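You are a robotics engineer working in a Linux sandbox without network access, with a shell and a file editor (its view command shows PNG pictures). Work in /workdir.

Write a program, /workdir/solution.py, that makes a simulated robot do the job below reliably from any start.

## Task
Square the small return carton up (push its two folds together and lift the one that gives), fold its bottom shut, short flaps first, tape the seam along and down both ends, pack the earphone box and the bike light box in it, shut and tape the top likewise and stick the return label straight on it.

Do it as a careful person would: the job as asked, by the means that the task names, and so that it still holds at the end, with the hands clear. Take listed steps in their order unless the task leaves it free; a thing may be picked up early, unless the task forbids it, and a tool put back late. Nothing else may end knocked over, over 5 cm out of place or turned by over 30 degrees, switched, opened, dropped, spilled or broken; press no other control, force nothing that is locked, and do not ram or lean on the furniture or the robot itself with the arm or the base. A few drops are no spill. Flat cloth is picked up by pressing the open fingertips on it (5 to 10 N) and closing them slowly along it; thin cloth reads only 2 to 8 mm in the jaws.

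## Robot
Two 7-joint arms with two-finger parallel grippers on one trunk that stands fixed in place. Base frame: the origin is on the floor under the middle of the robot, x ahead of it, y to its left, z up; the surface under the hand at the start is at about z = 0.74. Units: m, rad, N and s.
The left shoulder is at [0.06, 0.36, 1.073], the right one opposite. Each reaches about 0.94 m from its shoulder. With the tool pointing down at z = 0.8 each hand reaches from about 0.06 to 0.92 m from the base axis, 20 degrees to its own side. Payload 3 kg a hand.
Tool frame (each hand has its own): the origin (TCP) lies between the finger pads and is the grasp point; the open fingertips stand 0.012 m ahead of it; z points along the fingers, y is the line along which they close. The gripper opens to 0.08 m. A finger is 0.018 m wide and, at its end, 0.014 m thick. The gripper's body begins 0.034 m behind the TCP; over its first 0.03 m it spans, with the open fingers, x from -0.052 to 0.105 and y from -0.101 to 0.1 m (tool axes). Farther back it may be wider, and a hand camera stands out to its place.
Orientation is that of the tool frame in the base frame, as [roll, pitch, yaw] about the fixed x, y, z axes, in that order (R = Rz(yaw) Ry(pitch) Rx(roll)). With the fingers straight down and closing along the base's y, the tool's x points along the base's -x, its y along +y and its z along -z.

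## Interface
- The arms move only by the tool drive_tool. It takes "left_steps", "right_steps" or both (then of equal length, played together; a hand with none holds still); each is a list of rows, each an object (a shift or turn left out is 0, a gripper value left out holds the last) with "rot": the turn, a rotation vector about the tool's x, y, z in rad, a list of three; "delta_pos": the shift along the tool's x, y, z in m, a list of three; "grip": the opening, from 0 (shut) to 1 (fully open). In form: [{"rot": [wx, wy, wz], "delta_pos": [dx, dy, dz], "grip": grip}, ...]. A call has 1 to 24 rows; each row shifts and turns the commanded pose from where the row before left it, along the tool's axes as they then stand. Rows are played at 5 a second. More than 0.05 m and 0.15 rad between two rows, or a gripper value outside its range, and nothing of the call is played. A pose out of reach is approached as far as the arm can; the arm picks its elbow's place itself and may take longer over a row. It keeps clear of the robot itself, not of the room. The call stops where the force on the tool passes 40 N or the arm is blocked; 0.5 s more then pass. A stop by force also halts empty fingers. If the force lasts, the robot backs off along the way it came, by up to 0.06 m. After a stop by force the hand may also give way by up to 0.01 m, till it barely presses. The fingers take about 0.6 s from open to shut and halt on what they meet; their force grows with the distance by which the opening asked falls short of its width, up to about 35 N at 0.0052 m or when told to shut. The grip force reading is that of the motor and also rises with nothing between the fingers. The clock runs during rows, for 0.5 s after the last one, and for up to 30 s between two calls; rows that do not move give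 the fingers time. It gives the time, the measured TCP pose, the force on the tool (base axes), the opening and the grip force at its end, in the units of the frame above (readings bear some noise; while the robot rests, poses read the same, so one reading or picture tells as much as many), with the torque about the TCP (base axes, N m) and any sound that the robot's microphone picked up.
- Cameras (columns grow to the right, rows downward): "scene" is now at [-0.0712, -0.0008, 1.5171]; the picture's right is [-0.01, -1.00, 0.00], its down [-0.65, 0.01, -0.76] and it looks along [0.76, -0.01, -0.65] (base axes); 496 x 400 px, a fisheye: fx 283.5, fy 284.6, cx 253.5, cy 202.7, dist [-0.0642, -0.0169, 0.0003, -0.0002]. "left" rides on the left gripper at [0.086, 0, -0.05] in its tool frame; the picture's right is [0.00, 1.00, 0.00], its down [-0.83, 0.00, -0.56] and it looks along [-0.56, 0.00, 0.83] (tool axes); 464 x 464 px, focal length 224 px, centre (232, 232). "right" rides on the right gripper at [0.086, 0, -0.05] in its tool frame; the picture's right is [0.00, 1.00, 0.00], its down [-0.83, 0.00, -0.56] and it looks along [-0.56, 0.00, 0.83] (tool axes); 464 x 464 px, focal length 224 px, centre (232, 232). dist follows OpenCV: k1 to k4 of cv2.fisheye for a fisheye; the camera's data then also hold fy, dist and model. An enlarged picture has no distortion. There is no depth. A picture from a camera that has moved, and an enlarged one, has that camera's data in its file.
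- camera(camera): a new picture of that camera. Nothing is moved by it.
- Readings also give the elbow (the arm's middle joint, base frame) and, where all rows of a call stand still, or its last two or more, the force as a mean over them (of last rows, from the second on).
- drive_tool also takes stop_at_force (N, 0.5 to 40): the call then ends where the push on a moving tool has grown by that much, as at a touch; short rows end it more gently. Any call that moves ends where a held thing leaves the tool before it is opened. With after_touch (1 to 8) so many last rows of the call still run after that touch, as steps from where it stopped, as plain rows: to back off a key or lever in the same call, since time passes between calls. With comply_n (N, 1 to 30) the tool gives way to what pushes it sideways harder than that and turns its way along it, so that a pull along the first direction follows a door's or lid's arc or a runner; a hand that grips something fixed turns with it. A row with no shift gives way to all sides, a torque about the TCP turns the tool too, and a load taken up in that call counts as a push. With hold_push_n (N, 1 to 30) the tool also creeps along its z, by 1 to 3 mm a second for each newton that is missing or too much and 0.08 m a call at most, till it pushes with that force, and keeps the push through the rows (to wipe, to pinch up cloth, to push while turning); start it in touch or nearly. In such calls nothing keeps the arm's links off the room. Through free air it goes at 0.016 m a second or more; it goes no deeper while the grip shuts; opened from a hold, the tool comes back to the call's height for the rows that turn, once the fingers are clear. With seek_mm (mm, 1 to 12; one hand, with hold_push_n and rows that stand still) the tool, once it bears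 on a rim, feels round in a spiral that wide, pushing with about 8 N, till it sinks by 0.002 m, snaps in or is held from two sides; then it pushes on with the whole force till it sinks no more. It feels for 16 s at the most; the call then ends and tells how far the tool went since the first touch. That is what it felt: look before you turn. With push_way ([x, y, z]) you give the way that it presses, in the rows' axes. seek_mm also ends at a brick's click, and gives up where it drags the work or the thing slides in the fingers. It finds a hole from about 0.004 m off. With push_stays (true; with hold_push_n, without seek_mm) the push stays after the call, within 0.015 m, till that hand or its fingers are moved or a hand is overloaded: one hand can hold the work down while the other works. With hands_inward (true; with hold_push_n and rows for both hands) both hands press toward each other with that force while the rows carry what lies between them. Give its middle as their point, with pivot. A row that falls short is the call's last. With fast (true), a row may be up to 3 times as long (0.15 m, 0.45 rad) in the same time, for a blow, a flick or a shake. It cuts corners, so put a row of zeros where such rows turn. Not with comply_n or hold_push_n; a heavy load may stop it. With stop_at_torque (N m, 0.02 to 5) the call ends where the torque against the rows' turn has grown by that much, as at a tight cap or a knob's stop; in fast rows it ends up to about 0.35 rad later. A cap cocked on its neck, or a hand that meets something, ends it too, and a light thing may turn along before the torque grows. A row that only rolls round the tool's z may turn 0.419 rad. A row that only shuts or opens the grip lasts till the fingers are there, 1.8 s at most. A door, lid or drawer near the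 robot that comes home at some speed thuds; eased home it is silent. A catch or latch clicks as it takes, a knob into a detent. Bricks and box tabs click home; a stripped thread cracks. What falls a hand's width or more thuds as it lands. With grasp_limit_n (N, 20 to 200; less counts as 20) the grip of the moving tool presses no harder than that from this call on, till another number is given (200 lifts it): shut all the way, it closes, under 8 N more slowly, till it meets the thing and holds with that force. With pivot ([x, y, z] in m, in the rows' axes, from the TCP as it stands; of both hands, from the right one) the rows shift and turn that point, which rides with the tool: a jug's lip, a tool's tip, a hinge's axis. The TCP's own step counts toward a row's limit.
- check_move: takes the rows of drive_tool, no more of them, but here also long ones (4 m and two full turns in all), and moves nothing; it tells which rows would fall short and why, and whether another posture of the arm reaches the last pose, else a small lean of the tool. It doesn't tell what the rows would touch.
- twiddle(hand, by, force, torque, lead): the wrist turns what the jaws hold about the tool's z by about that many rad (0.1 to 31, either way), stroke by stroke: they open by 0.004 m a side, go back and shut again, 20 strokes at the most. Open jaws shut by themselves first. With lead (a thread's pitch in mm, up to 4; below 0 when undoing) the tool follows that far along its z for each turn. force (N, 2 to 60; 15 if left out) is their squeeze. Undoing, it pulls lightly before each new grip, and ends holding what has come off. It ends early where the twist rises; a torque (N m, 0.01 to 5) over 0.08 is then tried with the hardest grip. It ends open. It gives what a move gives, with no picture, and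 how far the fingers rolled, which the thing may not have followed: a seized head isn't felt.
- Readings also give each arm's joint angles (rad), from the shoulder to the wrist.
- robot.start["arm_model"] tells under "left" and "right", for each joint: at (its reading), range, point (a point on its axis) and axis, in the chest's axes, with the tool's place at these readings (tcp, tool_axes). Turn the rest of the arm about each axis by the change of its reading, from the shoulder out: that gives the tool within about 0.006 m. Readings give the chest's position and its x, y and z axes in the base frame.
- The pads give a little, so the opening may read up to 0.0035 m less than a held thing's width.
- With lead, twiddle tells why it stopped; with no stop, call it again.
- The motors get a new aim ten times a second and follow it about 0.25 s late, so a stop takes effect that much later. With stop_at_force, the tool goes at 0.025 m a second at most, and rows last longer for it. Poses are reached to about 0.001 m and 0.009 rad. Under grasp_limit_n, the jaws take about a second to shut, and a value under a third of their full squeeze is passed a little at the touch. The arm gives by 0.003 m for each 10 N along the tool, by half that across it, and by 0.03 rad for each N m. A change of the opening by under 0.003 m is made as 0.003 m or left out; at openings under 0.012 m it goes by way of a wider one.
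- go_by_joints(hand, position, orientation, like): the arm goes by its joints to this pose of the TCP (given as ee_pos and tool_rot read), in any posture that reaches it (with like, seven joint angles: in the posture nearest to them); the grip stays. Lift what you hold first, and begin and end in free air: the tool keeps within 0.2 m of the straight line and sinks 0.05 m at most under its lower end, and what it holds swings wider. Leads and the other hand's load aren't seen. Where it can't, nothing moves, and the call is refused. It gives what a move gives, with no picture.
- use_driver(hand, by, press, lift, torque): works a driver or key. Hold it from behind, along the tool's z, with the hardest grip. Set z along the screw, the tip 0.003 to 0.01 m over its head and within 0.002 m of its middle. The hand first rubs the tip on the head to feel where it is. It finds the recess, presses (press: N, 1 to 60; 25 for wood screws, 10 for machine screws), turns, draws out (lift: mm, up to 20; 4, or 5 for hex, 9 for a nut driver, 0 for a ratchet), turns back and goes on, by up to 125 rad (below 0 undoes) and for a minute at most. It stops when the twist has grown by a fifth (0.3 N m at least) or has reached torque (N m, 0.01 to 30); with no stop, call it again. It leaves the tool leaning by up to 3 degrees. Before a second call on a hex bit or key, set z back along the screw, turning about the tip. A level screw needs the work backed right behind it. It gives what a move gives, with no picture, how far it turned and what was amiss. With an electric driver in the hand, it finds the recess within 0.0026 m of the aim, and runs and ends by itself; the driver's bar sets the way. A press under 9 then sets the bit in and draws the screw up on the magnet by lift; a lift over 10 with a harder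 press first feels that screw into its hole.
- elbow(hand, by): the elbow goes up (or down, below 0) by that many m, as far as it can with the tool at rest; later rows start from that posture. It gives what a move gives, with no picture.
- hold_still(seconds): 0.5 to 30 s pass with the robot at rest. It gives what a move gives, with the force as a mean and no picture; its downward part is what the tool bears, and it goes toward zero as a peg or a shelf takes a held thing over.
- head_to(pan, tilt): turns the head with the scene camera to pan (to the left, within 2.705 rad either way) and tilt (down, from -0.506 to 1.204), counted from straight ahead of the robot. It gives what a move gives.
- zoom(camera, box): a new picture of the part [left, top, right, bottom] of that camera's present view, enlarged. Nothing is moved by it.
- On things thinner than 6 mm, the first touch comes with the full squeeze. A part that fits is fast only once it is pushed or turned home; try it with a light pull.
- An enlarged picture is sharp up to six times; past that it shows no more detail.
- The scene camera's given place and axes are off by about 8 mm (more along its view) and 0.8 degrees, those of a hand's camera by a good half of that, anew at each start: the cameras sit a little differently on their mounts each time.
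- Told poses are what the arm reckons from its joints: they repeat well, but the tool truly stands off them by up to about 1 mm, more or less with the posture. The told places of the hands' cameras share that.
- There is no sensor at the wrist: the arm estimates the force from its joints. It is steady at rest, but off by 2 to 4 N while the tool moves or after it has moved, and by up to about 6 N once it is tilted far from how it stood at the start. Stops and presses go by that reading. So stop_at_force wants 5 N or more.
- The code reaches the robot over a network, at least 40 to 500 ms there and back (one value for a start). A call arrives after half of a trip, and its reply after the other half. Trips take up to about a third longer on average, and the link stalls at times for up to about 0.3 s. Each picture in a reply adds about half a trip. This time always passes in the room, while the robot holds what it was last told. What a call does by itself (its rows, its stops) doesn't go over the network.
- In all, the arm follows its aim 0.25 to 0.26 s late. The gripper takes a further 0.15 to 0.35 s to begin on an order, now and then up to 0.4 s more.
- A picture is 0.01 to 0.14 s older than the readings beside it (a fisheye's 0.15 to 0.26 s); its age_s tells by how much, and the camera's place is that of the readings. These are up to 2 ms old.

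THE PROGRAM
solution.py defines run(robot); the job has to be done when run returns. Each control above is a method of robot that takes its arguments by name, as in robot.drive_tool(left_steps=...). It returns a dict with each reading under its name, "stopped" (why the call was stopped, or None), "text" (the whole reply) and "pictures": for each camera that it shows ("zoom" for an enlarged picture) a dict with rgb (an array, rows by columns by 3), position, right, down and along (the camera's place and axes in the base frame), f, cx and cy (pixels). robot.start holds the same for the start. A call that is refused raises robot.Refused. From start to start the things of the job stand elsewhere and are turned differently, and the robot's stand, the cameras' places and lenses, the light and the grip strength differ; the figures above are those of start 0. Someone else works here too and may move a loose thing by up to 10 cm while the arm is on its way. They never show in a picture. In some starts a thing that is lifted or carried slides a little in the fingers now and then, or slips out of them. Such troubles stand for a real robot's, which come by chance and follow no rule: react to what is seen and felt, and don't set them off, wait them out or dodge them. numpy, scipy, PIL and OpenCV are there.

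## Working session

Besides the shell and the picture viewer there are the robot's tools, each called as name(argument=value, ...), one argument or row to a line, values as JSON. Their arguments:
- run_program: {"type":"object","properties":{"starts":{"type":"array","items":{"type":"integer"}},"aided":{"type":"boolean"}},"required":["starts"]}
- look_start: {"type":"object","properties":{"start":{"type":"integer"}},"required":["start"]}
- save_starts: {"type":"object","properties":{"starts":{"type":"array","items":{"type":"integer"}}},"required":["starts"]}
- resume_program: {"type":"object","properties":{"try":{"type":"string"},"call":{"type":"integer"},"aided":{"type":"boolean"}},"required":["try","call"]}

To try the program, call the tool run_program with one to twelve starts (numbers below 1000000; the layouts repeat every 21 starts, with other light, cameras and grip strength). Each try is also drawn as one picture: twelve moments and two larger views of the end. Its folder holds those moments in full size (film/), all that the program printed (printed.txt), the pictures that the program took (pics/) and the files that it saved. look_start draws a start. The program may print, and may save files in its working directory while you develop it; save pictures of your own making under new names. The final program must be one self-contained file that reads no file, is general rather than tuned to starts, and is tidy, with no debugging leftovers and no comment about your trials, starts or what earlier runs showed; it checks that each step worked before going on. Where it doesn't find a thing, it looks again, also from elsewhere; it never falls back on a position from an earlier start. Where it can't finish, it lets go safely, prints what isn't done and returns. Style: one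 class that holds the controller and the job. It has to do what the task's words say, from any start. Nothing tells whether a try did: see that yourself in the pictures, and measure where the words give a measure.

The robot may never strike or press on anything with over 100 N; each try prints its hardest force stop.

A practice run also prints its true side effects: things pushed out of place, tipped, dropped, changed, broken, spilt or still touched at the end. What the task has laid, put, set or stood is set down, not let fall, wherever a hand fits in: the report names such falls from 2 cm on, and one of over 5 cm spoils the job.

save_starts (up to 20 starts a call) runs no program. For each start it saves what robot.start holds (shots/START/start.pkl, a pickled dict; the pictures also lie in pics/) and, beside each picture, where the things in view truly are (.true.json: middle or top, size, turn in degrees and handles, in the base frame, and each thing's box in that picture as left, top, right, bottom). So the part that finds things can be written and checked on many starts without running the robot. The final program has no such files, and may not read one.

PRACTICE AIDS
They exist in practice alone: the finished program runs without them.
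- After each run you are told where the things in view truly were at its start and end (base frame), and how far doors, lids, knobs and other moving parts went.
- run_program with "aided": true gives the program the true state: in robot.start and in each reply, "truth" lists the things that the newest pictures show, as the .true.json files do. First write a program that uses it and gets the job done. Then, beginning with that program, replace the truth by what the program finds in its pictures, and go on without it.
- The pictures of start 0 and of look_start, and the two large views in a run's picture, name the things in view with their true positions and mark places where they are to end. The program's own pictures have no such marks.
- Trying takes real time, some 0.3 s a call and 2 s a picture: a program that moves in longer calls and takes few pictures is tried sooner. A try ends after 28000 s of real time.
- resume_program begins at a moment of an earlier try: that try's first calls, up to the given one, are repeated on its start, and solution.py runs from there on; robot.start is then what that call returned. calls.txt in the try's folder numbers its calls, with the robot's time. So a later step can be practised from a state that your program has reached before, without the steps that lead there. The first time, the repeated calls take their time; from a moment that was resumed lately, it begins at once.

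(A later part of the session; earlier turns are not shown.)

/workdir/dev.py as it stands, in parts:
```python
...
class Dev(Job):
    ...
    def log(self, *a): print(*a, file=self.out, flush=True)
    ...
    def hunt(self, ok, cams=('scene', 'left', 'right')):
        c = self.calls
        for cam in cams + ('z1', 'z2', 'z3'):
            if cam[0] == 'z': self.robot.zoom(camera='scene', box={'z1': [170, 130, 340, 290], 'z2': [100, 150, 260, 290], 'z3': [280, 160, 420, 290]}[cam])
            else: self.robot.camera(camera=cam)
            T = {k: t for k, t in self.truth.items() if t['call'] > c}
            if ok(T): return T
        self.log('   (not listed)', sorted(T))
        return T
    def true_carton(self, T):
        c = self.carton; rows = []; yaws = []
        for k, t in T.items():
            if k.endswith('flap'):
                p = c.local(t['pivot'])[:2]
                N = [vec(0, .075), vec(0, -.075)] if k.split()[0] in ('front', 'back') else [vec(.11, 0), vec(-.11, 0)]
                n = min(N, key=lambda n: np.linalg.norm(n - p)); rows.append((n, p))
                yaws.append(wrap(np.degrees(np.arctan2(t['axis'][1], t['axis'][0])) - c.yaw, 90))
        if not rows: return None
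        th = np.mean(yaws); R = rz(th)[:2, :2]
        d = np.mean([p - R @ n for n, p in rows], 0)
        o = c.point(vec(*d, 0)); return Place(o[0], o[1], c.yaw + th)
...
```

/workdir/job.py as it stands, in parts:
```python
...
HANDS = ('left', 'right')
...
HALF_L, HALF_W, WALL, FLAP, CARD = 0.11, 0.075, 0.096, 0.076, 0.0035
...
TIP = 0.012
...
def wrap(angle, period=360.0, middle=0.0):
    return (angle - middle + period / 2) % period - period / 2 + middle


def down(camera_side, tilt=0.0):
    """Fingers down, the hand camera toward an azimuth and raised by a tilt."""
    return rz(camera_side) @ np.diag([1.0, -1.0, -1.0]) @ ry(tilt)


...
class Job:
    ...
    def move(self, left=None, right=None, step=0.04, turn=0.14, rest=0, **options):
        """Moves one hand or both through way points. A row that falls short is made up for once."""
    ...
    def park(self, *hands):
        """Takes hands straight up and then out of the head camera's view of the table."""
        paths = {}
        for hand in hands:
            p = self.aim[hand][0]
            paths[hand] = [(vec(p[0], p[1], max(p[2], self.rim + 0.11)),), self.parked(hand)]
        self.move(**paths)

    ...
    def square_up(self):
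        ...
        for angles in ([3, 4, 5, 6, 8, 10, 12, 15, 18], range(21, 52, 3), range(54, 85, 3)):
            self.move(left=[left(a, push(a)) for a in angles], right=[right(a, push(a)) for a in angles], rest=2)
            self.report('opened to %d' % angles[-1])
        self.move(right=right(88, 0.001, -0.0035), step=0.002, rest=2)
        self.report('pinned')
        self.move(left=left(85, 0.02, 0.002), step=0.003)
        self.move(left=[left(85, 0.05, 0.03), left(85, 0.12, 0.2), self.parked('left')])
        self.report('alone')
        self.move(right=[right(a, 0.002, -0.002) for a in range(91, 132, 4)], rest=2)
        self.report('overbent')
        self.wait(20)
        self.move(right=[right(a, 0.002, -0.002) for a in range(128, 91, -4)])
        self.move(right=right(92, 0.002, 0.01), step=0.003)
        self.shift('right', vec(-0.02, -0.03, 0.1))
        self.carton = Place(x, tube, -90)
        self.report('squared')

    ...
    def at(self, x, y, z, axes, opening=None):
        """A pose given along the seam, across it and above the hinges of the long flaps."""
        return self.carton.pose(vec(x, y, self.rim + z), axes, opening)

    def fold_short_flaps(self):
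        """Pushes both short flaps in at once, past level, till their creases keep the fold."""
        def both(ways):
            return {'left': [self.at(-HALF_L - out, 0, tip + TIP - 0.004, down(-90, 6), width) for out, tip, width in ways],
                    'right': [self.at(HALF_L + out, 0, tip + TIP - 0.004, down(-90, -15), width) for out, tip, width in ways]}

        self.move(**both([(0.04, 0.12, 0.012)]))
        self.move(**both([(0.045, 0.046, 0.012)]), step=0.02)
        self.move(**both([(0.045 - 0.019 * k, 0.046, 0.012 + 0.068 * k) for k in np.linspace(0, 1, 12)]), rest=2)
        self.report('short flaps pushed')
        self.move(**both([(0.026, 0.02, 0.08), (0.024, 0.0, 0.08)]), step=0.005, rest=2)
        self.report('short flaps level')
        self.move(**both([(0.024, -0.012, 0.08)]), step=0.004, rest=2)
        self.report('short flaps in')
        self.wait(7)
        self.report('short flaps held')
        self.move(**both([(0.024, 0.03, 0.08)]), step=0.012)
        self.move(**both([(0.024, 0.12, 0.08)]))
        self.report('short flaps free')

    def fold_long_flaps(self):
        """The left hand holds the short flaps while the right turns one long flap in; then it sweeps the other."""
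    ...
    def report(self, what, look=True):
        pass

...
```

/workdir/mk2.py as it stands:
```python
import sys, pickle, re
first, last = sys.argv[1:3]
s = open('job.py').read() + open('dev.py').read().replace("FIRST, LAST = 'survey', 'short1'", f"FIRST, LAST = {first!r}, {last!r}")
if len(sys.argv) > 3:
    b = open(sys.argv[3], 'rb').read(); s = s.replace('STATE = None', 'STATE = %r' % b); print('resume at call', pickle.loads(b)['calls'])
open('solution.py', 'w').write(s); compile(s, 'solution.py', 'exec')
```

```bash
cd /workdir && sed -n '/= square/,$p' runs/045_start3/log.txt | grep -v "^  File\|^    \|not listed" | cut -c1-230; sed -n '/= short1/,$p' runs/045_start4/log.txt | grep -v "^  File\|^    \|not listed"| cut -c1-230
```

```text
===== square call 45 clock 59.9
flat [0.657 0.057 0.   ] -0.0
[66 #49] squeezed: l e[ 1.   8.5 -0.2] F[-0. 19.  4.] w55.4 r e[ 1.3 -9.  -0.6] F[  0. -17.   1.] w55.4 |  in[0.616, 0.134, 0.819]
[69 #51] opened to 18: l e[ 0.8  5.3 -0.3] F[ 1. 13.  4.] w55.4 r e[ 1.  -5.4  1. ] F[  1. -11.   2.] w55.4 | lw=18.8 in[0.616, 0.134, 0.819]
[72 #53] opened to 51: l e[ 0.   0.4 -1.9] F[ 0.  4. -1.] w55.4 r e[ 0.1 -0.6 -0.1] F[-0. -2. -2.] w55.4 | lw=52.3 in[0.615, 0.121, 0.822]
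[76 #55] opened to 84: l e[-0.1 -0.1 -1.1] F[-1.  3. -1.] w55.4 r e[-0.4  0.7 -0.1] F[ 1. -2.  1.] w55.4 | lw=90.5 in[0.614, 0.104, 0.83]
[78 #57] pinned: l e[-0.2  0.1 -1. ] F[-1.  4. -1.] w55.4 r e[0.1 1.  3.9] F[-1. -2.  8.] w55.4 | lw=94 in[0.614, 0.104, 0.831]
[85 #60] alone: l e[ 0.   1.1 -1.3] F[-1.  0. -1.] w55.4 r e[0.4 0.9 3.9] F[ 1. -1.  7.] w55.4 | lw=87.2 in[0.614, 0.114, 0.818]
[88 #62] overbent: l e[ 0.   1.2 -1.4] F[-1.  1. -1.] w55.4 r e[-0.4  1.9  1.6] F[0. 2. 4.] w55.4 | lw=132.9 in[0.614, 0.108, 0.818]
[114 #67] squared: l e[ 0.3  1.1 -1.5] F[-0.  0. -0.] w55.4 r e[-0.2  0.1 -0.8] F[ 1.  0. -0.] w55.4 | lw=89.5 in[0.613, 0.104, 0.818]
elbow -0.3139 [array([-0.29, -0.39,  0.37,  2.23,  0.14,  1.28,  0.01]), array([ 0.31,  0.41,  0.24,  1.67, -0.1 ,  1.08, -0.99])]
===== stand call 69 clock 115.2
tube [0.655, 0.103, 0.895] [-1.0, 0.0, 0.0] 90.5 [0.657 0.11  0.   ]
[126 #75] pinched: l e[ 0.1  1.2 -1.4] F[-1.  1. -0.] w55.4 r e[-0.4  0.3  0. ] F[ 0. -4.  2.] w3.5 | lw=89.5 in[0.613, 0.104, 0.818]
[136 #78] carried: l e[ 0.1  1.1 -1.4] F[-0.  0.  0.] w55.4 r e[ 0.5 -0.9  0.1] F[ 1.  0. -1.] w3.5 | lw=85.6 in[0.65, -0.005, 0.922]
elbow -0.411 [array([-0.29, -0.39,  0.37,  2.23,  0.14,  1.28,  0.01]), array([ 0.56, -0.39, -0.36,  2.22, -0.14,  1.29,  0.26])]
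===== short1 call 84 clock 144.1
carton [ 0.6445 -0.0015  0.    ] -20.1 moved [ 4.7 -0. ]
[152 #88] short flaps pushed: l e[-3.8  0.1 -2.3] F[-8. -0. -1.] w79.2 r e[ 4.  -2.2 -0.4] F[9. 0. 0.] w79.2 | lb=34.5 lw=83.9 rb=35.5 | d[ 0.2 -1.5] -2.3 in[0.652, -0.006, 0.912]
[155 #90] short flaps level: l e[ 3.7  0.1 11.4] F[ 4.  0. 24.] w80.0 r e[-2.5  1.6 14.2] F[-4.  1. 22.] w80.0 | bb=-9.1 fb=-7.8 lb=65.3 lw=84.1 rb=67.7 | d[0.1 0.6] -1.9 in[0.652, -0.004, 0.906]
[157 #92] short flaps in: l e[ 5.5  0.5 18.2] F[ 4.  4. 37.] w80.0 r e[-2.7  1.2 21.8] F[-8. -3. 35.] w80.0 | bb=-10.6 fb=-9.3 ft=2.6 lb=72.5 lw=84.9 rb=73.9 | d[0.8 0.8] -1.7 in[0.652, -0.003, 0.906]
[165 #94] short flaps held: l e[ 6.1  1.  17.4] F[ 6.  4. 35.] w80.0 r e[-2.4  1.2 20.5] F[-8. -4. 34.] w80.0 | bb=-10.3 fb=-9.1 ft=2.6 lb=75.2 lw=85.5 rb=76.4 | d[1.5 1. ] -1.4 in[0.651, -0.003, 0.906]
[168 #97] short flaps free: l e[-1.7  0.5 -1.5] F[1. 0. 0.] w80.0 r e[ 0.9 -0.5 -1.2] F[-1.  1. -0.] w80.0 | lb=43 lw=85.8 rb=43.7 | d[-0.9  0.2] -1.7 in[0.649, -0.003, 0.906]
elbow -0.2487 [array([-0.19,  0.06,  0.78,  2.11,  0.08,  0.96,  1.76]), array([ 0.5 ,  0.69, -0.19,  1.2 ,  0.35,  1.11, -0.99])]
===== long1 call 99 clock 169.0
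carton [ 0.6438 -0.001   0.    ] -21.8 moved [-0.9  0.2]
   !! 101 stopped in row 6 (left hand): the force on the tool passed its limit at 43 N (the readings are from after the stop) (hand on the other arm); the commanded pose is now the measured one
ast):
<run_path>.Trouble: stopped in row 6 (left hand): the force on the tool passed its limit at 43 N (the readings are from after the stop) (hand on the other arm); the commanded pose is now the measured one

[171 #101] failed: l e[0. 0. 0.] F[-2. -3.  5.] w80.0 r e[0. 0. 0.] F[-1.  0.  3.] w52.6 | lb=43 lw=85.8 rb=43.7 | d[ 0. -0.] -0.0 in[0.649, -0.003, 0.906]
===== short1 call 79 clock 135.2
carton [0.6345 0.0735 0.    ] -20.5 moved [ 6.3 -0.5]
[143 #83] short flaps pushed: l e[-1.5 -0.8 -1.6] F[-8.  0. -1.] w78.0 r e[ 4.  -0.5  0.9] F[12. -1. -1.] w78.0 | lb=35.5 lw=83.9 rb=35.3 | d[2.6 0.4] -1.9 in[0.644, 0.07, 0.912]
[146 #85] short flaps level: l e[ 5.5  0.6 10.7] F[ 7.  1. 23.] w80.1 r e[-3.   2.8 14.7] F[-5. -3. 20.] w80.1 | bb=-8.9 fb=-7.9 lb=67.1 lw=84.4 rb=68.8 | d[3.3 2.8] -2.0 in[0.645, 0.072, 0.906]
   !! 87 stopped in row 5 (left hand): the force on the tool passed its limit at 42 N (the readings are from after the stop); the commanded pose is now the measured one
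Traceback (most recent call last):
<run_path>.Trouble: stopped in row 5 (left hand): the force on the tool passed its limit at 42 N (the readings are from after the stop); the commanded pose is now the measured one

[148 #87] failed: l e[0. 0. 0.] F[ 5.  2. 40.] w79.8 r e[0. 0. 0.] F[-6. -4. 28.] w79.3 | lb=72.5 lw=87 rb=73.8 | d[4.9 4.2] -1.4 in[0.644, 0.074, 0.906]
```

View /workdir/runs/045_start4/film.png

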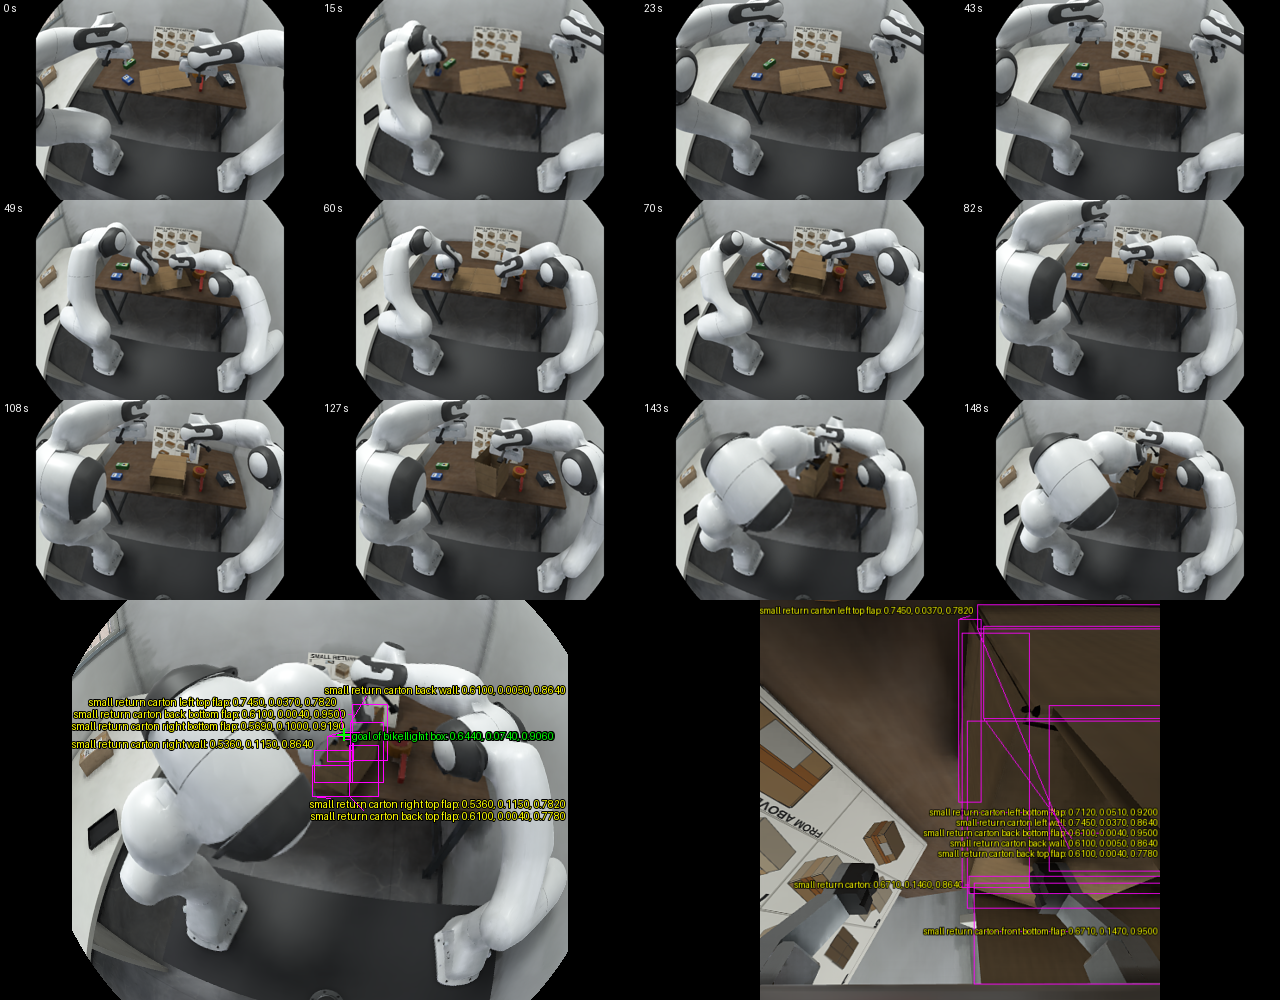

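```bash
cd /workdir && for r in 021 022 023 024 025; do echo == $r; grep -E "TR|^\[" runs/${r}_start3/printed.txt | cut -c1-170 | head -40; done
```

```text
== 021
[35.3]  l [0.6206 0.3033 0.9304] F[-0.1 -0.3 -1. ] w0.0 | r [0.6965 0.0056 0.9052] F[0.8 0.3 7.3] w0.055
[40.2] 110 r [0.6963 0.0664 0.8967] F[3.  1.2 8.4] w0.055
  TR  bb=0.1 bt=0.1 bw=69.3 ft=0.2 lw=110.7 rw=110.7 in [0.694, 0.133, 0.742] -90.0 []
[42.2] 125 r [0.6967 0.0997 0.8757] F[2.8 2.2 1.9] w0.055
  TR  bb=0.1 bt=0.1 bw=52 ft=0.2 lw=128 rw=128 in [0.695, 0.127, 0.742] -90.0 []
[44.1] 138 r [0.6991 0.1231 0.8635] F[ 0.3 -9.6 21.7] w0.0554
  TR  bb=0.1 bt=0.1 bw=45 ft=0.2 lw=135 rw=135 in [0.653, 0.136, 0.818] -90.0 []
[46.9] 110 r [0.6967 0.0645 0.8938] F[0.5 2.6 0.4] w0.055
  TR  bb=0.1 bt=0.1 bw=66.1 ft=0.2 lw=113.9 rw=113.9 in [0.651, 0.123, 0.818] -90.0 []
[49.1] 92 r [0.6967 0.0184 0.9049] F[0.8 0.9 4.7] w0.055
  TR  bb=0.1 bt=0.1 bw=84.4 ft=0.2 lw=95.6 in [0.651, 0.123, 0.818] -90.0 []
  TR  bb=0.1 bt=0.1 bw=97.4 fb=0 ft=0.2 lb=0 lt=0 lw=82.6 rb=-0 in [0.651, 0.123, 0.818] -90.0 [('carton', [0.693, 0.124, 0.742], -90.0, 0), ('earphone box', [0.612, 0.40
== 022
[40.2] 110 r [0.6963 0.0664 0.8967] F[3.  1.2 8.4] w0.055
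  TR  bb=0.1 bt=0.1 bw=69.3 ft=0.2 lw=110.7 rw=110.7 in [0.694, 0.133, 0.742] -90.0 []
[42.6] 131 r [0.696  0.1112 0.8656] F[2.4 1.3 1.9] w0.055
  TR  bb=0.1 bt=0.1 bw=45.9 ft=0.2 lw=134.1 rw=134.1 in [0.652, 0.126, 0.818] -90.0 []
[48.3]  r [0.6962 0.1111 0.8657] F[2.6 1.  1.4] w0.055
[53.9]  r [0.6962 0.1112 0.8657] F[2.7 1.1 1.3] w0.055
[59.5]  r [0.6962 0.1112 0.8657] F[2.9 1.1 1.4] w0.055
[65.2]  r [0.6963 0.1112 0.8657] F[3.  1.  1.5] w0.055
[68.2] 92 r [0.6965 0.018  0.9049] F[0.6 2.9 5.8] w0.055
  TR  bb=0.1 bt=0.1 bw=84.5 fb=0.1 ft=0.2 lw=95.5 in [0.652, 0.123, 0.818] -90.0 []
  TR  bb=0.1 bt=0.1 bw=88.7 fb=0.1 ft=0.2 lw=91.3 in [0.652, 0.123, 0.818] -90.0 []
  TR  bb=0.1 bt=0.1 bw=88.7 fb=0.1 ft=0.2 lw=91.3 in [0.652, 0.123, 0.818] -90.0 []
== 023
[98.5]  l [0.6212 0.4501 0.9983] F[0.6 0.9 0.2] w0.0 q[-0.07  0.14 -0.09  2.08  0.02  0.92 -0.18] | r [0.5199 0.1266 0.93  ] F[ 1.  -3.7  2. ] w0.0499 q[ 1.33  0.6  -0.3 
[105.9] pinch r [0.5891 0.127  0.8954] F[ 0.3 -2.7  1.7] w0.0035
  TR  bb=0.2 bt=0.1 bw=89 fb=0.1 ft=0.2 lw=91 rw=91 in [0.652, 0.124, 0.819] -90.0 []
[108.1] 15 r [0.6082 0.1278 0.9594] F[ 1.8 -1.5 -0.5] w0.0035 q[ 1.11  0.58 -0.29  1.81 -1.84  0.8   0.87]
  TR  bb=0.4 bt=0.1 bw=90.3 fb=0.1 ft=0.2 lb=-0 lt=-0 lw=89.7 rb=0 rt=0 rw=89.7 in [0.648, 0.127, 0.869] -90.0 [('carton', [0.668, 0.127, 0.783], -90.0, 16), ('earphone b
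[110.6] 30 r [0.6271 0.1273 1.0186] F[ 1.  -2.2 -1.7] w0.0035 q[ 0.97  0.48 -0.22  1.74 -1.44  0.6   0.4 ]
  TR  bb=0.4 bt=0.1 bw=91 fb=0.1 ft=0.2 lb=-0 lt=-0 lw=89 rb=0 rt=0 rw=89 in [0.643, 0.129, 0.92] -90.0 [('carton', [0.64, 0.129, 0.833], -90.0, 31), ('earphone box', [0.
[113.6] 60 r [0.6738 0.1277 1.0553] F[ 0.9  0.1 -1.2] w0.0035 q[ 0.64  0.58  0.11  1.41 -0.57  0.82 -0.52]
  TR  bb=-0.6 bt=0.1 bw=91.9 fb=0.1 ft=0.2 lb=-0 lt=-0 lw=88.1 rb=0 rt=0 rw=88.1 in [0.64, 0.132, 0.961] -90.0 [('carton', [0.596, 0.132, 0.885], -90.0, 59), ('earphone b
[116.1] 90 r [0.7127 0.1269 1.019 ] F[ 0.8  0.5 -0.2] w0.0035 q[ 0.61  1.11  0.18  0.48 -0.25  1.46 -0.87]
  TR  bb=-2 bt=0.1 bw=92.7 fb=0.1 ft=0.2 lb=-0 lt=-0 lw=87.3 rb=0 rt=0 rw=87.3 in [0.646, 0.133, 0.943] -90.0 [('carton', [0.578, 0.132, 0.888], -90.0, 80), ('earphone bo
[118.6] down r [0.7179 0.1266 0.9808] F[0.6 1.8 1. ] w0.0035
  TR  bb=2.6 bt=0.1 bw=92.8 fb=0.1 ft=2.3 lb=-0 lt=-0 lw=87.2 rb=0 rt=0 rw=87.2 in [0.649, 0.133, 0.912] -90.0 [('carton', [0.576, 0.133, 0.864], -90.0, 85), ('earphone b
  TR  bb=1.4 bt=0.1 bw=92.9 fb=0.1 ft=1.5 lb=-0 lt=-0 lw=87.1 rb=0 rt=0 rw=87.1 in [0.664, 0.133, 0.906] -90.0 [('carton', [0.587, 0.133, 0.864], -90.0, 90), ('earphone b
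== 024
[129.5]  l [0.6644 0.3238 0.9562] F[ 0.5 -0.1  0.6] w0.0796 q[ 0.06  0.3   0.    1.98 -0.    0.87  0.07] | r [ 0.6649 -0.0668  0.9549] F[1.8 1.  0.7] w0.08 q[ 0.7   0.51 
[132.5] (0.04, 0.035) l [0.6645 0.2825 0.9558] F[-0.6  9.4  0. ] w0.0788 | r [ 0.6652 -0.0253  0.9542] F[ 0.9 -7.  -0.7] w0.0792
  TR  bb=1.4 bt=0.5 bw=90.6 fb=0.1 ft=1.5 lb=24.2 lw=89.4 rb=19.9 rw=89.4 in [0.664, 0.131, 0.909] -90.0 []
[134.7] (0.022, 0.035) l [0.6651 0.2624 0.9563] F[0.  7.  1.7] w0.0792 | r [ 0.6654 -0.0061  0.9547] F[ 0.5 -6.3 -0.6] w0.0792
  TR  bb=1.4 bt=0.5 bw=90.2 fb=0.1 ft=1.4 lb=54.1 lw=89.8 rb=34 rw=89.8 in [0.664, 0.131, 0.909] -90.0 []
[136.9] (0.022, 0.015) l [0.6649 0.2588 0.9392] F[ 0.9 -1.2  5.3] w0.08 | r [ 0.6655 -0.0014  0.942 ] F[ 1.2  1.  10.8] w0.08
  TR  bb=1.4 bt=0.7 bw=90.3 fb=0.1 ft=1.1 lb=71.2 lw=89.7 rb=44.5 rw=89.7 in [0.664, 0.131, 0.909] -90.0 []
[138.8] (0.022, 0.0035) l [0.6647 0.2584 0.9281] F[ 1.6 -2.6  5.5] w0.08 | r [0.6652 0.0003 0.9317] F[ 0.   3.9 12.7] w0.08
  TR  bb=1.4 bt=0.5 bw=90.3 fb=0.1 ft=1.2 lb=82.9 lw=89.7 rb=63.1 rw=89.7 in [0.664, 0.131, 0.909] -90.0 []
[140.6] (0.022, -0.005) l [0.6649 0.2581 0.9252] F[-1.  -3.1 17.5] w0.08 | r [0.6647 0.0016 0.9228] F[ 3.6  8.4 11.2] w0.08
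  TR  bb=1.4 bt=0.5 bw=90.3 fb=1 ft=1.3 lb=86 lw=89.7 rb=83.9 rw=89.7 in [0.664, 0.131, 0.909] -90.0 []
[142.4] (0.022, -0.012) l [0.6656 0.2579 0.9235] F[-0.9 -2.3 25.1] w0.08 | r [0.665  0.0019 0.9205] F[ 2.4  8.3 17.1] w0.08
  TR  bb=1.4 bt=0.6 bw=90.3 fb=1.6 ft=1.2 lb=88.1 lw=89.7 rb=90.7 rw=89.7 in [0.664, 0.131, 0.909] -90.0 []
  TR free bb=1.4 bt=0.5 bw=90.5 fb=1.5 ft=1.3 lb=49.4 lw=89.5 rb=48.8 rw=89.5 in [0.664, 0.131, 0.909] -90.0 []
[169.1]  l [0.6647 0.2605 0.9114] F[ 2.  -1.3  5.3] w0.08 | r [ 0.665  -0.0016  0.9134] F[ 0.5  3.8 11.3] w0.08
  TR  bb=1.4 bt=0.7 bw=90.6 fb=1.5 ft=1.1 lb=110.6 lw=89.4 rb=120.2 rw=89.4 in [0.664, 0.131, 0.909] -90.0 []
  TR free20 bb=1.4 bt=0.6 bw=90.8 fb=1.5 ft=1.2 lb=66.1 lw=89.2 rb=72.2 rw=89.2 in [0.664, 0.131, 0.909] -90.0 []
[205.4]  l [0.6646 0.2617 0.912 ] F[0.1 0.6 5.6] w0.0796 | r [ 0.665  -0.0028  0.9141] F[-0.6  0.2 10.9] w0.08
  TR  bb=1.4 bt=1.1 bw=90.9 fb=1.4 ft=0.6 lb=110.8 lw=89.1 rb=118.8 rw=89.1 in [0.664, 0.131, 0.909] -90.0 []
  TR free50 bb=1.4 bt=0.6 bw=91.2 fb=1.4 ft=1.1 lb=66.3 lw=88.8 rb=72.2 rw=88.8 in [0.664, 0.131, 0.909] -90.0 []
  TR later bb=1.4 bt=0.6 bw=91.2 fb=1.4 ft=1.1 lb=66.3 lw=88.8 rb=72.2 rw=88.8 in [0.664, 0.131, 0.909] -90.0 []
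== 025
[239.5]  l [0.5498 0.4196 1.1009] F[ 1.4 -0.6 -0.3] w0.0796 q[-0.03 -0.18 -0.09  2.2  -0.02  1.13 -0.11] | r [0.5868 0.1351 0.9679] F[0.3 0.5 1.5] w0.0035 q[ 0.74  0.64  
[244.9]  l [0.5498 0.4199 1.1007] F[0.6 0.  0. ] w0.0796 q[-0.03 -0.18 -0.09  2.2  -0.02  1.13 -0.11] | r [ 0.6417 -0.092   0.9691] F[-0.3  0.9  1.2] w0.0035 q[ 0.32  0.3
  TR  bb=1 bt=0.9 bw=92.4 fb=0 ft=1 lb=66.2 lt=0 lw=87.6 rb=72.1 rt=-0 rw=87.6 in [0.664, -0.019, 0.906] -18.0 [('carton', [0.641, -0.092, 0.864], -18.0, 90), ('earphone 
[252.6]  l [0.6998 0.09   0.9682] F[0.7 1.6 0.9] w0.0698 q[ 0.14  0.57  0.18  1.57  0.5   1.08 -1.85] | r [ 0.6297 -0.1301  0.967 ] F[-1.1  0.9 -0.1] w0.0706 q[ 0.28  0.2
[255.4] 10 l [0.6916 0.0621 0.9727] F[3.1 5.7 1.5] w0.0698 | r [ 0.6393 -0.102   0.9716] F[-1.5 -6.   0.7] w0.0706
  TR  bb=6.8 bt=0.9 bw=90.2 fb=6.3 ft=1 lb=66.3 lw=89.8 rb=72.1 rw=89.8 in [0.669, -0.021, 0.906] -18.0 []
[257.2] 20 l [0.6925 0.0629 0.9728] F[ 7.3 17.5  3.5] w0.0698 | r [ 0.6419 -0.1011  0.9704] F[ -7.2 -18.2   0.3] w0.0706
  TR  bb=7 bt=1.9 bw=90.1 fb=6.8 ft=0.4 lb=66.5 lw=89.9 rb=72.1 rw=89.9 in [0.67, -0.02, 0.906] -18.0 []
[259.0] 30 l [0.694  0.0637 0.972 ] F[11.1 30.6  4.8] w0.0698 | r [ 0.6442 -0.1001  0.9685] F[ -9.3 -29.4   2.1] w0.0706
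  TR  bb=7.3 bt=3.1 bw=90.2 fb=6.9 ft=-0.7 lb=66.7 lw=89.8 rb=72.1 rw=89.8 in [0.67, -0.018, 0.906] -18.0 []
```

```bash
cd /workdir
python3 - <<'E'
s=open('job.py').read()
s=s.replace("for a in range(91, 132, 4)], rest=2)","for a in range(90, 135, 4)], rest=2)")
a=s.index("    def fold_short_flaps(self):"); b=s.index("        self.report('short flaps pushed')")
s=s[:a]+'''    def fold_short_flaps(self):
        """Pinches both short flaps to true the carton, then pushes them in past level till their creases keep the fold."""
        def both(ways, twist=0.0):
            def pose(end, y, lean, out, tip, width):
                return self.at(end * (HALF_L + out), y, tip + TIP - 0.004, down(twist - 90, lean), width)
            return {'left': [pose(-1, -0.002, 0, *way) for way in ways], 'right': [pose(1, 0.0076, -15, *way) for way in ways]}

        self.move(**both([(0.002, 0.12, 0.05)]))
        self.move(**both([(0.002, 0.058, 0.05)]), step=0.02)
        self.move(**both([(0.002, 0.058, 0.0)], 1.5), rest=7, grasp_limit_n=20)
        self.report('trued')
        self.move(**both([(0.002, 0.058, 0.012)], 1.5), rest=3)
        self.move(**both([(0.002, 0.095, 0.012), (0.042, 0.095, 0.012), (0.042, 0.048, 0.012)]), step=0.02)
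        self.report('beside')
        self.move(**both([(0.042 - 0.016 * k, 0.048 - 0.016 * k, 0.012 + 0.068 * k) for k in np.linspace(0, 1, 12)]), rest=2)
'''+s[b:]
s=s.replace('''        self.report('short flaps free')
''','''        self.report('short flaps free')
        self.park(*HANDS)
''')
open('job.py','w').write(s)
s=open('dev.py').read()
s=s.replace('''yaws.append(wrap(np.degrees(np.arctan2(t['axis'][1], t['axis'][0])) - c.yaw, 90))''','''yaws.append((k.split()[0] in ('front', 'back'), wrap(np.degrees(np.arctan2(t['axis'][1], t['axis'][0])) - c.yaw, 90)))''')
s=s.replace("th = np.mean(yaws)","th = np.mean([y for l, y in yaws if l] or [y for l, y in yaws])")
s=s.replace("self.log('   (not listed)', sorted(T))\n        ","")
open('dev.py','w').write(s)
E
python3 mk2.py survey tape2
```

```text
(no output)
```

run_program(
  starts=[3,4],
  aided=true,
)

```text
start 3: the program ran to its end; ended at 292 s after 163 calls; force stops 0; side effects: rt gun is still touched; picture: runs/046_start3/film.png
truly, at the start (base frame, m): earphone box middle [0.612, 0.407, 0.757], turned 27.0 degrees; small return carton inside top [0.653, 0.105, 0.818], turned -90.0 degrees; bike light box middle [0.892, 0.083, 0.76], turned -93.0 degrees; return label middle [0.738, -0.425, 0.815], turned -90.0 degrees; red tape gun middle [0.719, -0.262, 0.769], turned 0.0 degrees; small return carton back bottom flap middle [0.609, -0.045, 0.751], turned to 0.0 degrees (shut 90.0, open 0.0); small return carton back wall middle [0.695, -0.045, 0.751], turned to 178.0 degrees (shut 90.0, open 0.0); small return carton left bottom flap middle [0.613, 0.14, 0.748], turned to 0.0 degrees (shut 90.0, open 0.0); small return carton back top flap middle [0.781, -0.045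, 0.751], turned to 0.0 degrees (shut 90.0, open 0.0); small return carton front bottom flap middle [0.609, 0.105, 0.742], turned to 0.0 degrees (shut 90.0, open 0.0); label feeder middle [0.771, -0.425, 0.777], turned -90.0 degrees; small return carton left wall middle [0.695, 0.14, 0.748], turned to 2.0 degrees (shut 90.0, open 0.0); small return carton left top flap middle [0.777, 0.14, 0.748], turned to 0.0 degrees (shut 90.0, open 0.0); small return carton front top flap middle [0.781, 0.105, 0.742], turned to 0.0 degrees (shut 90.0, open 0.0)
truly, at the end (base frame, m): earphone box middle [0.63, 0.445, 0.757], turned 0.0 degrees; small return carton inside top [0.643, -0.002, 0.906], turned 161.0 degrees; bike light box middle [0.76, 0.447, 0.76], turned 0.0 degrees; return label middle [0.738, -0.425, 0.815], turned -90.0 degrees; small return carton front bottom flap middle [0.655, 0.034, 0.912], turned to 90.3 degrees (shut 90.0, open 0.0); red tape gun middle [0.609, 0.011, 1.074], turned -18.0 degrees; small return carton left bottom flap middle [0.71, -0.024, 0.908], turned to 90.0 degrees (shut 90.0, open 0.0); small return carton left wall middle [0.745, -0.038, 0.864], turned to 87.4 degrees (shut 90.0, open 0.0); small return carton back bottom flap middle [0.624, -0.037, 0.912], turned to 90.3 degrees (shut 90.0, open 0.0); small return carton right bottom flap middle [0.569, 0.021, 0.908], turned to 90.0 degrees (shut 90.0, open 0.0); small return carton front top flap middle [0.668, 0.07, 0.778], turned to 0.5 degrees (shut 90.0, open 0.0); small return carton back wall middle [0.611, -0.073, 0.864], turned to 92.6 degrees (shut 90.0, open 0.0); small return carton left top flap middle [0.745, -0.038, 0.782], turned to -0.0 degrees (shut 90.0,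 open 0.0); small return carton right wall middle [0.534, 0.035, 0.864], turned to 87.4 degrees (shut 90.0, open 0.0); small return carton back top flap middle [0.612, -0.072, 0.778], turned to 1.1 degrees (shut 90.0, open 0.0); small return carton right top flap middle [0.534, 0.035, 0.782], turned to 0.0 degrees (shut 90.0, open 0.0)
truly, parts that move: small return carton back bottom flap turns from 90 (shut) to 0 (open) degrees: 0 at the start, -2.2 to 90.3 on the way, 90.3 at the end; small return carton back wall turns from 90 (shut) to 0 (open) degrees: 178 at the start, 45 to 178 on the way, 92.6 at the end; small return carton left bottom flap turns from 90 (shut) to 0 (open) degrees: 0 at the start, -0.1 to 120.8 on the way, 90 at the end; small return carton back top flap turns from 90 (shut) to 0 (open) degrees: 0 at the start, -0.6 to 1.1 on the way, 1.1 at the end; small return carton front bottom flap turns from 90 (shut) to 0 (open) degrees: 0 at the start, 0 to 90.3 on the way, 90.3 at the end; small return carton left wall turns from 90 (shut) to 0 (open) degrees: 2 at the start, 2 to 135 on the way, 87.4 at the end; small return carton left top flap turns from 90 (shut) to 0 (open) degrees: 0 at the start, 0 to 0 on the way, -0 at the end; small return carton front top flap turns from 90 (shut) to 0 (open) degrees: 0 at the start, 0 to 1.8 on the way, 0.5 at the end
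FAILED in tape1 Trouble('stopped in row 4 (left hand): the arm was blocked; the commanded pose is now the measured one')

start 4: the program ran to its end; ended at 254 s after 154 calls; force stops 0; side effects: rt carton back bottom is still touched; rt carton front bottom is still touched; rt gun is still touched; picture: runs/046_start4/film.png
truly, at the start (base frame, m): small return carton middle [0.655, 0.216, 0.742], turned -69.0 degrees; earphone box middle [0.607, 0.414, 0.757], turned -32.0 degrees; small return carton inside top [0.615, 0.2, 0.818], turned -69.0 degrees; bike light box middle [0.798, 0.469, 0.76], turned -116.0 degrees; return label middle [0.718, -0.36, 0.815], turned -64.0 degrees; small return carton back bottom flap middle [0.629, 0.045, 0.751], turned to 0.0 degrees (shut 90.0, open 0.0); small return carton right bottom flap middle [0.646, 0.013, 0.744], turned to -0.0 degrees (shut 90.0, open 0.0); small return carton back wall middle [0.709, 0.076, 0.751], turned to 178.0 degrees (shut 90.0, open 0.0); red tape gun middle [0.738, -0.129, 0.769], turned -5.0 degrees; small return carton front bottom flap middle [0.574, 0.184, 0.742], turned to 0.0 degrees (shut 90.0, open 0.0); small return carton left bottom flap middle [0.565, 0.218, 0.748], turned to 0.0 degrees (shut 90.0, open 0.0); small return carton left wall middle [0.642, 0.248, 0.748], turned to 2.0 degrees (shut 90.0, open 0.0); small return carton back top flap middle [0.79, 0.108, 0.751], turned to 0.0 degrees (shut 90.0, open 0.0); label feeder middle [0.748, -0.346, 0.777], turned -64.0 degrees; small return carton left top flap middle [0.719, 0.278, 0.748], turned to 0.0 degrees (shut 90.0, open 0.0)
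truly, at the end (base frame, m): small return carton middle [0.658, 0.147, 0.864], turned 162.0 degrees; earphone box middle [0.63, 0.52, 0.757], turned 0.0 degrees; small return carton inside top [0.635, 0.074, 0.906], turned 162.0 degrees; bike light box middle [0.76, 0.521, 0.76], turned 180.0 degrees; return label middle [0.718, -0.36, 0.815], turned -64.0 degrees; small return carton right bottom flap middle [0.562, 0.096, 0.908], turned to 89.7 degrees (shut 90.0, open 0.0); small return carton back bottom flap middle [0.618, 0.039, 0.912], turned to 90.0 degrees (shut 90.0, open 0.0); small return carton front bottom flap middle [0.646, 0.111, 0.912], turned to 90.0 degrees (shut 90.0, open 0.0); red tape gun middle [0.84, 0.043, 0.965], turned 101.0 degrees; small return carton right wall middle [0.526, 0.109, 0.864], turned to 88.1 degrees (shut 90.0, open 0.0); small return carton back wall middle [0.607, 0.002, 0.864], turned to 91.9 degrees (shut 90.0, open 0.0); small return carton left bottom flap middle [0.703, 0.054, 0.908], turned to 89.7 degrees (shut 90.0, open 0.0); small return carton left wall middle [0.739, 0.041, 0.864], turned to 88.1 degrees (shut 90.0, open 0.0); small return carton right top flap middle [0.526, 0.109, 0.782], turned to 0.0 degrees (shut 90.0, open 0.0); small return carton back top flap middle [0.607, 0.003, 0.778], turned to 1.6 degrees (shut 90.0, open 0.0); small return carton front top flap middle [0.658, 0.147, 0.778], turned to -0.1 degrees (shut 90.0, open 0.0)
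truly, parts that move: small return carton back bottom flap turns from 90 (shut) to 0 (open) degrees: 0 at the start, -2.2 to 90 on the way, 90 at the end; small return carton right bottom flap turns from 90 (shut) to 0 (open) degrees: -0 at the start, -0.2 to 119.8 on the way, 89.7 at the end; small return carton back wall turns from 90 (shut) to 0 (open) degrees: 178 at the start, 45 to 178 on the way, 91.9 at the end; small return carton front bottom flap turns from 90 (shut) to 0 (open) degrees: 0 at the start, 0 to 90 on the way, 90 at the end; small return carton left bottom flap turns from 90 (shut) to 0 (open) degrees: 0 at the start, -0.3 to 120.8 on the way, 89.7 at the end; small return carton left wall turns from 90 (shut) to 0 (open) degrees: 2 at the start, 2 to 135 on the way, 88.1 at the end; small return carton back top flap turns from 90 (shut) to 0 (open) degrees: 0 at the start, -0.7 to 1.6 on the way, 1.6 at the end; small return carton left top flap turns from 90 (shut) to 0 (open) degrees: 0 at the start, 0 to 0 on the way, -0 at the end
FAILED in tape1 Trouble('the roller does not meet the carton')
```

```bash
cd /workdir && cat > lg.sh <<'E'
#!/bin/bash
# lg.sh RUN_DIR FROM_STEP
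sed -n "/= $2/,\$p" runs/$1/log.txt | grep -v "^  File\|^    [a-z~]\|^     \|not listed\|^Traceback\|^$" | sed -E 's/ +/ /g; s/\[ /[/g; s/ \]/]/g; s/\. / /g; s/\.\]/]/g; s/array//g' | cut -c1-${3:-200}
E
chmod +x lg.sh; ./lg.sh 046_start3 short1
```

```text
===== short1 call 84 clock 149.1
carton [0.6435 -0.0008 0] -18.1 moved [3.6 0.4]
[156 #88] trued: l e[-0.9 -1 -0.8] F[0 -0 1] w14.0 r e[-0.1 0.5 0.2] F[0 1 -0] w14.4 | lw=86.9 | d[0 0] 0.0 in[0.647, -0.002, 0.906]
[160 #91] beside: l e[-0.9 -0.6 -0.7] F[-1 1 1] w11.7 r e[0.7 0.5 0.7] F[1 1 0] w12.1 | lw=87.1 | d[-0.6 0.1] 0.0 in[0.646, -0.002, 0.906]
[163 #93] short flaps pushed: l e[-2.5 -1.7 -1.8] F[-8 1 1] w78.8 r e[2.5 -1.5 0.8] F[7 1 1] w79.2 | lb=41.4 lw=88.7 rb=45.5 | d[-1.3 -0.9] 0.0 in[0.644, -0.002, 0.906]
[166 #95] short flaps level: l e[1.7 -1 2.3] F[3 -0 7] w80.0 r e[-2.4 1.2 4.5] F[-3 0 8] w80.0 | lb=87.1 lw=88.7 rb=87.6 | d[-1.1 0.2] 0.0 in[0.644, -0.001, 0.906]
[168 #97] short flaps in: l e[0.1 -1.2 3] F[-1 -0 9] w80.0 r e[-0.8 0.7 5.5] F[-2 1 11] w80.0 | lb=118.5 lw=88.7 rb=118.6 | d[-1.3 -0.2] 0.0 in[0.644, -0.001, 0.906]
[175 #99] short flaps held: l e[0.1 -1.2 2.2] F[-1 -0 8] w79.6 r e[-0.6 0.7 4.9] F[-1 1 10] w80.0 | lb=120.8 lw=88.7 rb=120.7 | d[-1.3 -0.2] 0.0 in[0.644, -0.001, 0.906]
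[178 #102] short flaps free: l e[0.1 -0.5 -1.1] F[-0 0 -2] w80.0 r e[-0.3 0.7 -0.8] F[0 0 0] w80.0 | lb=71.7 lw=88.6 rb=71.7 | d[-1.3 -0.2] 0.0 in[0.644, -0.001, 0.906]
elbow -0.4133 [([-0.14, -0.38, 0.24, 2.23, 0.09, 1.28, 0.06]), ([0.57, -0.39, -0.38, 2.22, -0.15, 1.3 , 0.26])]
===== long1 call 105 clock 182.2
carton [0.6422 -0.0005 0] -18.1 moved [-1.3 -0.2]
[194 #111] holding: l e[-0.2 -0.8 -0.7] F[-0 1 3] w79.6 r e[0.5 -0.6 0.1] F[1 -4 5] w3.1 | lb=90 lw=88.6 rb=90.1 | d[-0.2 -0.3] 0.0 in[0.644, -0.001, 0.906]
[197 #113] rolled: l e[-0.3 -0.5 -0.6] F[-1 2 3] w80.0 r e[-0 -1 0.3] F[3 -8 6] w3.1 | bb=42.7 lb=90.3 lw=88.5 rb=90.4 | d[0 -0.2] 0.0 in[0.644, -0.001, 0.906]
[208 #119] swept: l e[1.1 -2.2 3.7] F[-1 2 9] w80.0 r e[0.6 -0.3 0] F[3 -6 4] w3.1 | bb=63.8 fb=61.1 lb=88.6 lw=88.5 rb=88.7 | d[0.5 -0.2] -0.5 in[0.644, -0.001, 0.907]
[214 #123] straddled: l e[1.8 -2.5 8.2] F[-1 1 17] w78.8 r e[0.1 -0.5 0.3] F[2 -4 3] w12.5 | bb=86.7 fb=87.5 lb=89.6 lw=87.4 rb=89.6 | d[-1.7 -0.3] -1.3 in[0.643, -0.001, 0.906]
elbow -0.401 [([0.13, 0.56, 0.51, 1.63, -0.3 , 1.03, 0.42]), ([0.2 , -0.22, -0.07, 2.38, -0.02, 0.99, 0.14])]
===== tape1 call 129 clock 223.6
carton [0.64 -0.0002 0] -19.2 moved [-2.2 -0.5]
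[232 #135] gun: l e[0.9 -2.1 6.3] F[-2 1 15] w78.8 r e[0.8 1.4 0.2] F[-1 2 2] w21.8 | bb=89.7 fb=90 lb=89.7 lw=87.5 rb=89.7 | d[-0.4 -0.3] 0.0 in[0.643, -0.002, 0.906]
[244 #140] behind: l e[0.9 -2.5 6.2] F[-3 1 17] w78.8 r e[-0.9 1 0.7] F[1 -2 -5] w21.8 | bb=90 fb=90 lb=89.7 lw=87.4 rb=89.7 | d[-0.1 -1.1] 0.0 in[0.643, -0.002, 0.906]
[247 #142] press 0.0000 0.2: l e[1 -2.5 6.2] F[-3 1 17] w78.8 r e[-0.4 1.4 0.9] F[2 -4 -5] w21.8
[248 #143] press 0.0045 3.7: l e[0.9 -2.5 6.2] F[-3 1 17] w78.8 r e[0.8 0.3 1.6] F[5 -3 -6] w21.8
[250 #144] press 0.0083 5.2: l e[0.9 -2.5 6.2] F[-4 1 17] w78.8 r e[1.9 -0.4 1.8] F[7 -2 -5] w21.8
[252 #145] roll (0.1245, -0.04, -22) 0.0083 3.8 heard: rip: l e[0.9 -2.5 6.2] F[-4 1 17] w78.8 r e[2.1 -0.7 0.7] F[5 -2 -8] w22.2
[254 #146] roll (0.1245, -0.02, -22) 0.0106 5.3 heard: rip: l e[0.8 -2.4 6.2] F[-4 1 17] w78.8 r e[2.5 -0.7 1.7] F[7 -4 -7] w22.2
[256 #147] roll (0.1245, 0.002, -22) 0.0116 5.0 heard: rip: l e[0.8 -2.4 6.2] F[-4 1 17] w78.8 r e[2.5 -1.1 0.6] F[6 -4 -6] w22.2
[262 #149] press -0.0020 -1.3: l e[0.9 -2.5 6.2] F[-3 1 17] w78.8 r e[0 -0 0.9] F[0 -2 -7] w21.8
[264 #150] press 0.0013 1.1: l e[0.8 -2.4 6.1] F[-3 1 17] w78.8 r e[-0.2 0 1.3] F[1 -3 -4] w21.8
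[265 #151] press 0.0038 6.9: l e[0.9 -2.4 6] F[-3 1 16] w78.8 r e[-0.2 0.2 3.5] F[3 -4 2] w21.8
[266 #152] press 0.0045 9.5: l e[0.9 -2.4 6] F[-3 1 16] w78.8 r e[0 -0 4.1] F[5 -4 4] w21.8
[269 #153] roll (0.075, 0.014499999999999999, -10) 0.0045 7.9 heard: rip: l e[0.9 -2.4 6] F[-3 1 16] w78.8 r e[-0.6 0.8 3.8] F[4 -3 3] w21.8
[272 #154] roll (0.04, 0.014499999999999999, -10) 0.0047 8.6 heard: rip: l e[0.9 -2.4 6] F[-3 1 16] w78.8 r e[0.4 0.5 3.9] F[2 -3 3] w21.8
[272 #154] far part: l e[0.9 -2.4 6] F[-3 1 16] w78.8 r e[0.4 0.5 3.9] F[2 -3 3] w21.8 | bb=90.3 fb=90.3 lb=90 lw=87.5 rb=90 | d[-0.1 -1.1] 0.0 in[0.643, -0.002, 0.906]
[279 #158] press 0.0048 9.6: l e[0.1 -0.9 -0.2] F[-1 -0 1] w80.0 r e[0.5 1 3.7] F[0 -4 4] w21.8
[283 #159] roll (0.007, 0.014499999999999999, 0) 0.0048 10.7 heard: rip: l e[0.1 -0.8 -0.2] F[-1 -0 1] w80.0 r e[0.2 0.6 4.2] F[3 -3 5] w21.8
[287 #160] roll (-0.027, 0.014499999999999999, 10) 0.0044 10.7 heard: rip, rip: l e[0.1 -0.8 -0.3] F[-1 -1 1] w80.0 r e[1 0.2 3.8] F[5 -1 5] w21.8
[290 #161] roll (-0.06, 0.014499999999999999, 10) 0.0041 10.0 heard: rip: l e[0.1 -0.8 -0.2] F[-1 -1 1] w80.0 r e[1.5 -0.3 3.2] F[3 -4 5] w21.8
 !! 162 stopped in row 4 (left hand): the arm was blocked; the commanded pose is now the measured one
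<run_path>.Trouble: stopped in row 4 (left hand): the arm was blocked; the commanded pose is now the measured one
[292 #162] failed: l e[0 0 0] F[-1 1 1] w80.0 r e[1.2 -0.9 3.2] F[0 -4 -5] w21.8 | bb=90.3 fb=90.3 lb=90 lw=87.4 rb=90 | d[-0.1 -1.3] 0.0 in[0.643, -0.002, 0.906]
```

```bash
cd /workdir && ./lg.sh 046_start4 tape1
```

```text
===== tape1 call 124 clock 211.6
carton [0.6328 0.0765 0] -17.5 moved [-1.2 -1.4]
[221 #135] gun: l e[2.2 -2 5.9] F[-0 2 14] w78.0 r e[-0.7 2 -0.2] F[1 -3 -0] w22.1 | bb=90 fb=90 lb=89.7 lw=87.8 rb=89.7 | d[-0.3 -0.5] 0.0 in[0.635, 0.075, 0.906]
[234 #140] behind: l e[2.3 -2 5.9] F[-3 2 15] w78.0 r e[-1.8 1.7 0] F[1 -3 -4] w22.1 | bb=90 fb=90 lb=89.7 lw=87.8 rb=89.7 | d[-0.3 -0.8] 0.0 in[0.635, 0.075, 0.906]
[236 #142] press 0.0000 -0.2: l e[2.3 -2 5.9] F[-3 2 15] w78.0 r e[-1.3 2.1 -0.1] F[1 -2 -4] w22.1
[237 #143] press 0.0045 1.3: l e[2.3 -2.1 5.9] F[-4 2 15] w78.0 r e[-0.7 1.8 -0.1] F[2 -2 -3] w22.1
[239 #144] press 0.0090 1.5: l e[2.3 -2.3 5.9] F[-4 1 15] w78.0 r e[-0.1 1.5 0.6] F[3 -0 -5] w22.4
[240 #145] press 0.0135 4.3: l e[2.2 -2.4 5.9] F[-2 0 15] w78.0 r e[0.8 1.4 0.7] F[5 -0 -3] w22.6
[242 #146] press 0.0165 6.2: l e[2.2 -2.4 5.9] F[-2 0 15] w78.0 r e[1.3 1.7 1.4] F[7 0 -4] w22.9
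[244 #147] roll (0.1245, -0.04, -22) 0.0165 1.7 : l e[2.2 -2.5 5.9] F[-2 0 15] w78.0 r e[0.3 1.2 0.1] F[3 -1 -5] w23.1
[247 #149] press 0.0182 5.5: l e[2.2 -2.5 5.9] F[-2 0 15] w78.0 r e[1 2.2 0.7] F[7 -0 -2] w22.6
[249 #150] press 0.0210 6.2: l e[2.2 -2.6 5.8] F[-2 -0 15] w78.0 r e[1.1 2.1 0.7] F[7 0 -4] w22.6
[251 #151] roll (0.1245, -0.04, -22) 0.0210 4.1 : l e[2.2 -2.7 5.8] F[-2 -0 15] w78.0 r e[0.9 2.2 0.1] F[5 -2 -5] w22.9
[254 #153] press 0.0227 6.0: l e[2.1 -3.1 5.8] F[-2 -1 15] w78.3 r e[0.1 2.3 0.9] F[7 1 -4] w22.6
ck (most recent call last):
<run_path>.Trouble: the roller does not meet the carton
[254 #153] failed: l e[2.1 -3.1 5.8] F[-2 -1 15] w78.3 r e[0.1 2.3 0.9] F[7 1 -4] w22.6 | bb=90 fb=90 lb=89.7 lw=88.1 rb=89.7 | d[0 -1.7] 0.0 in[0.635, 0.074, 0.906]
```

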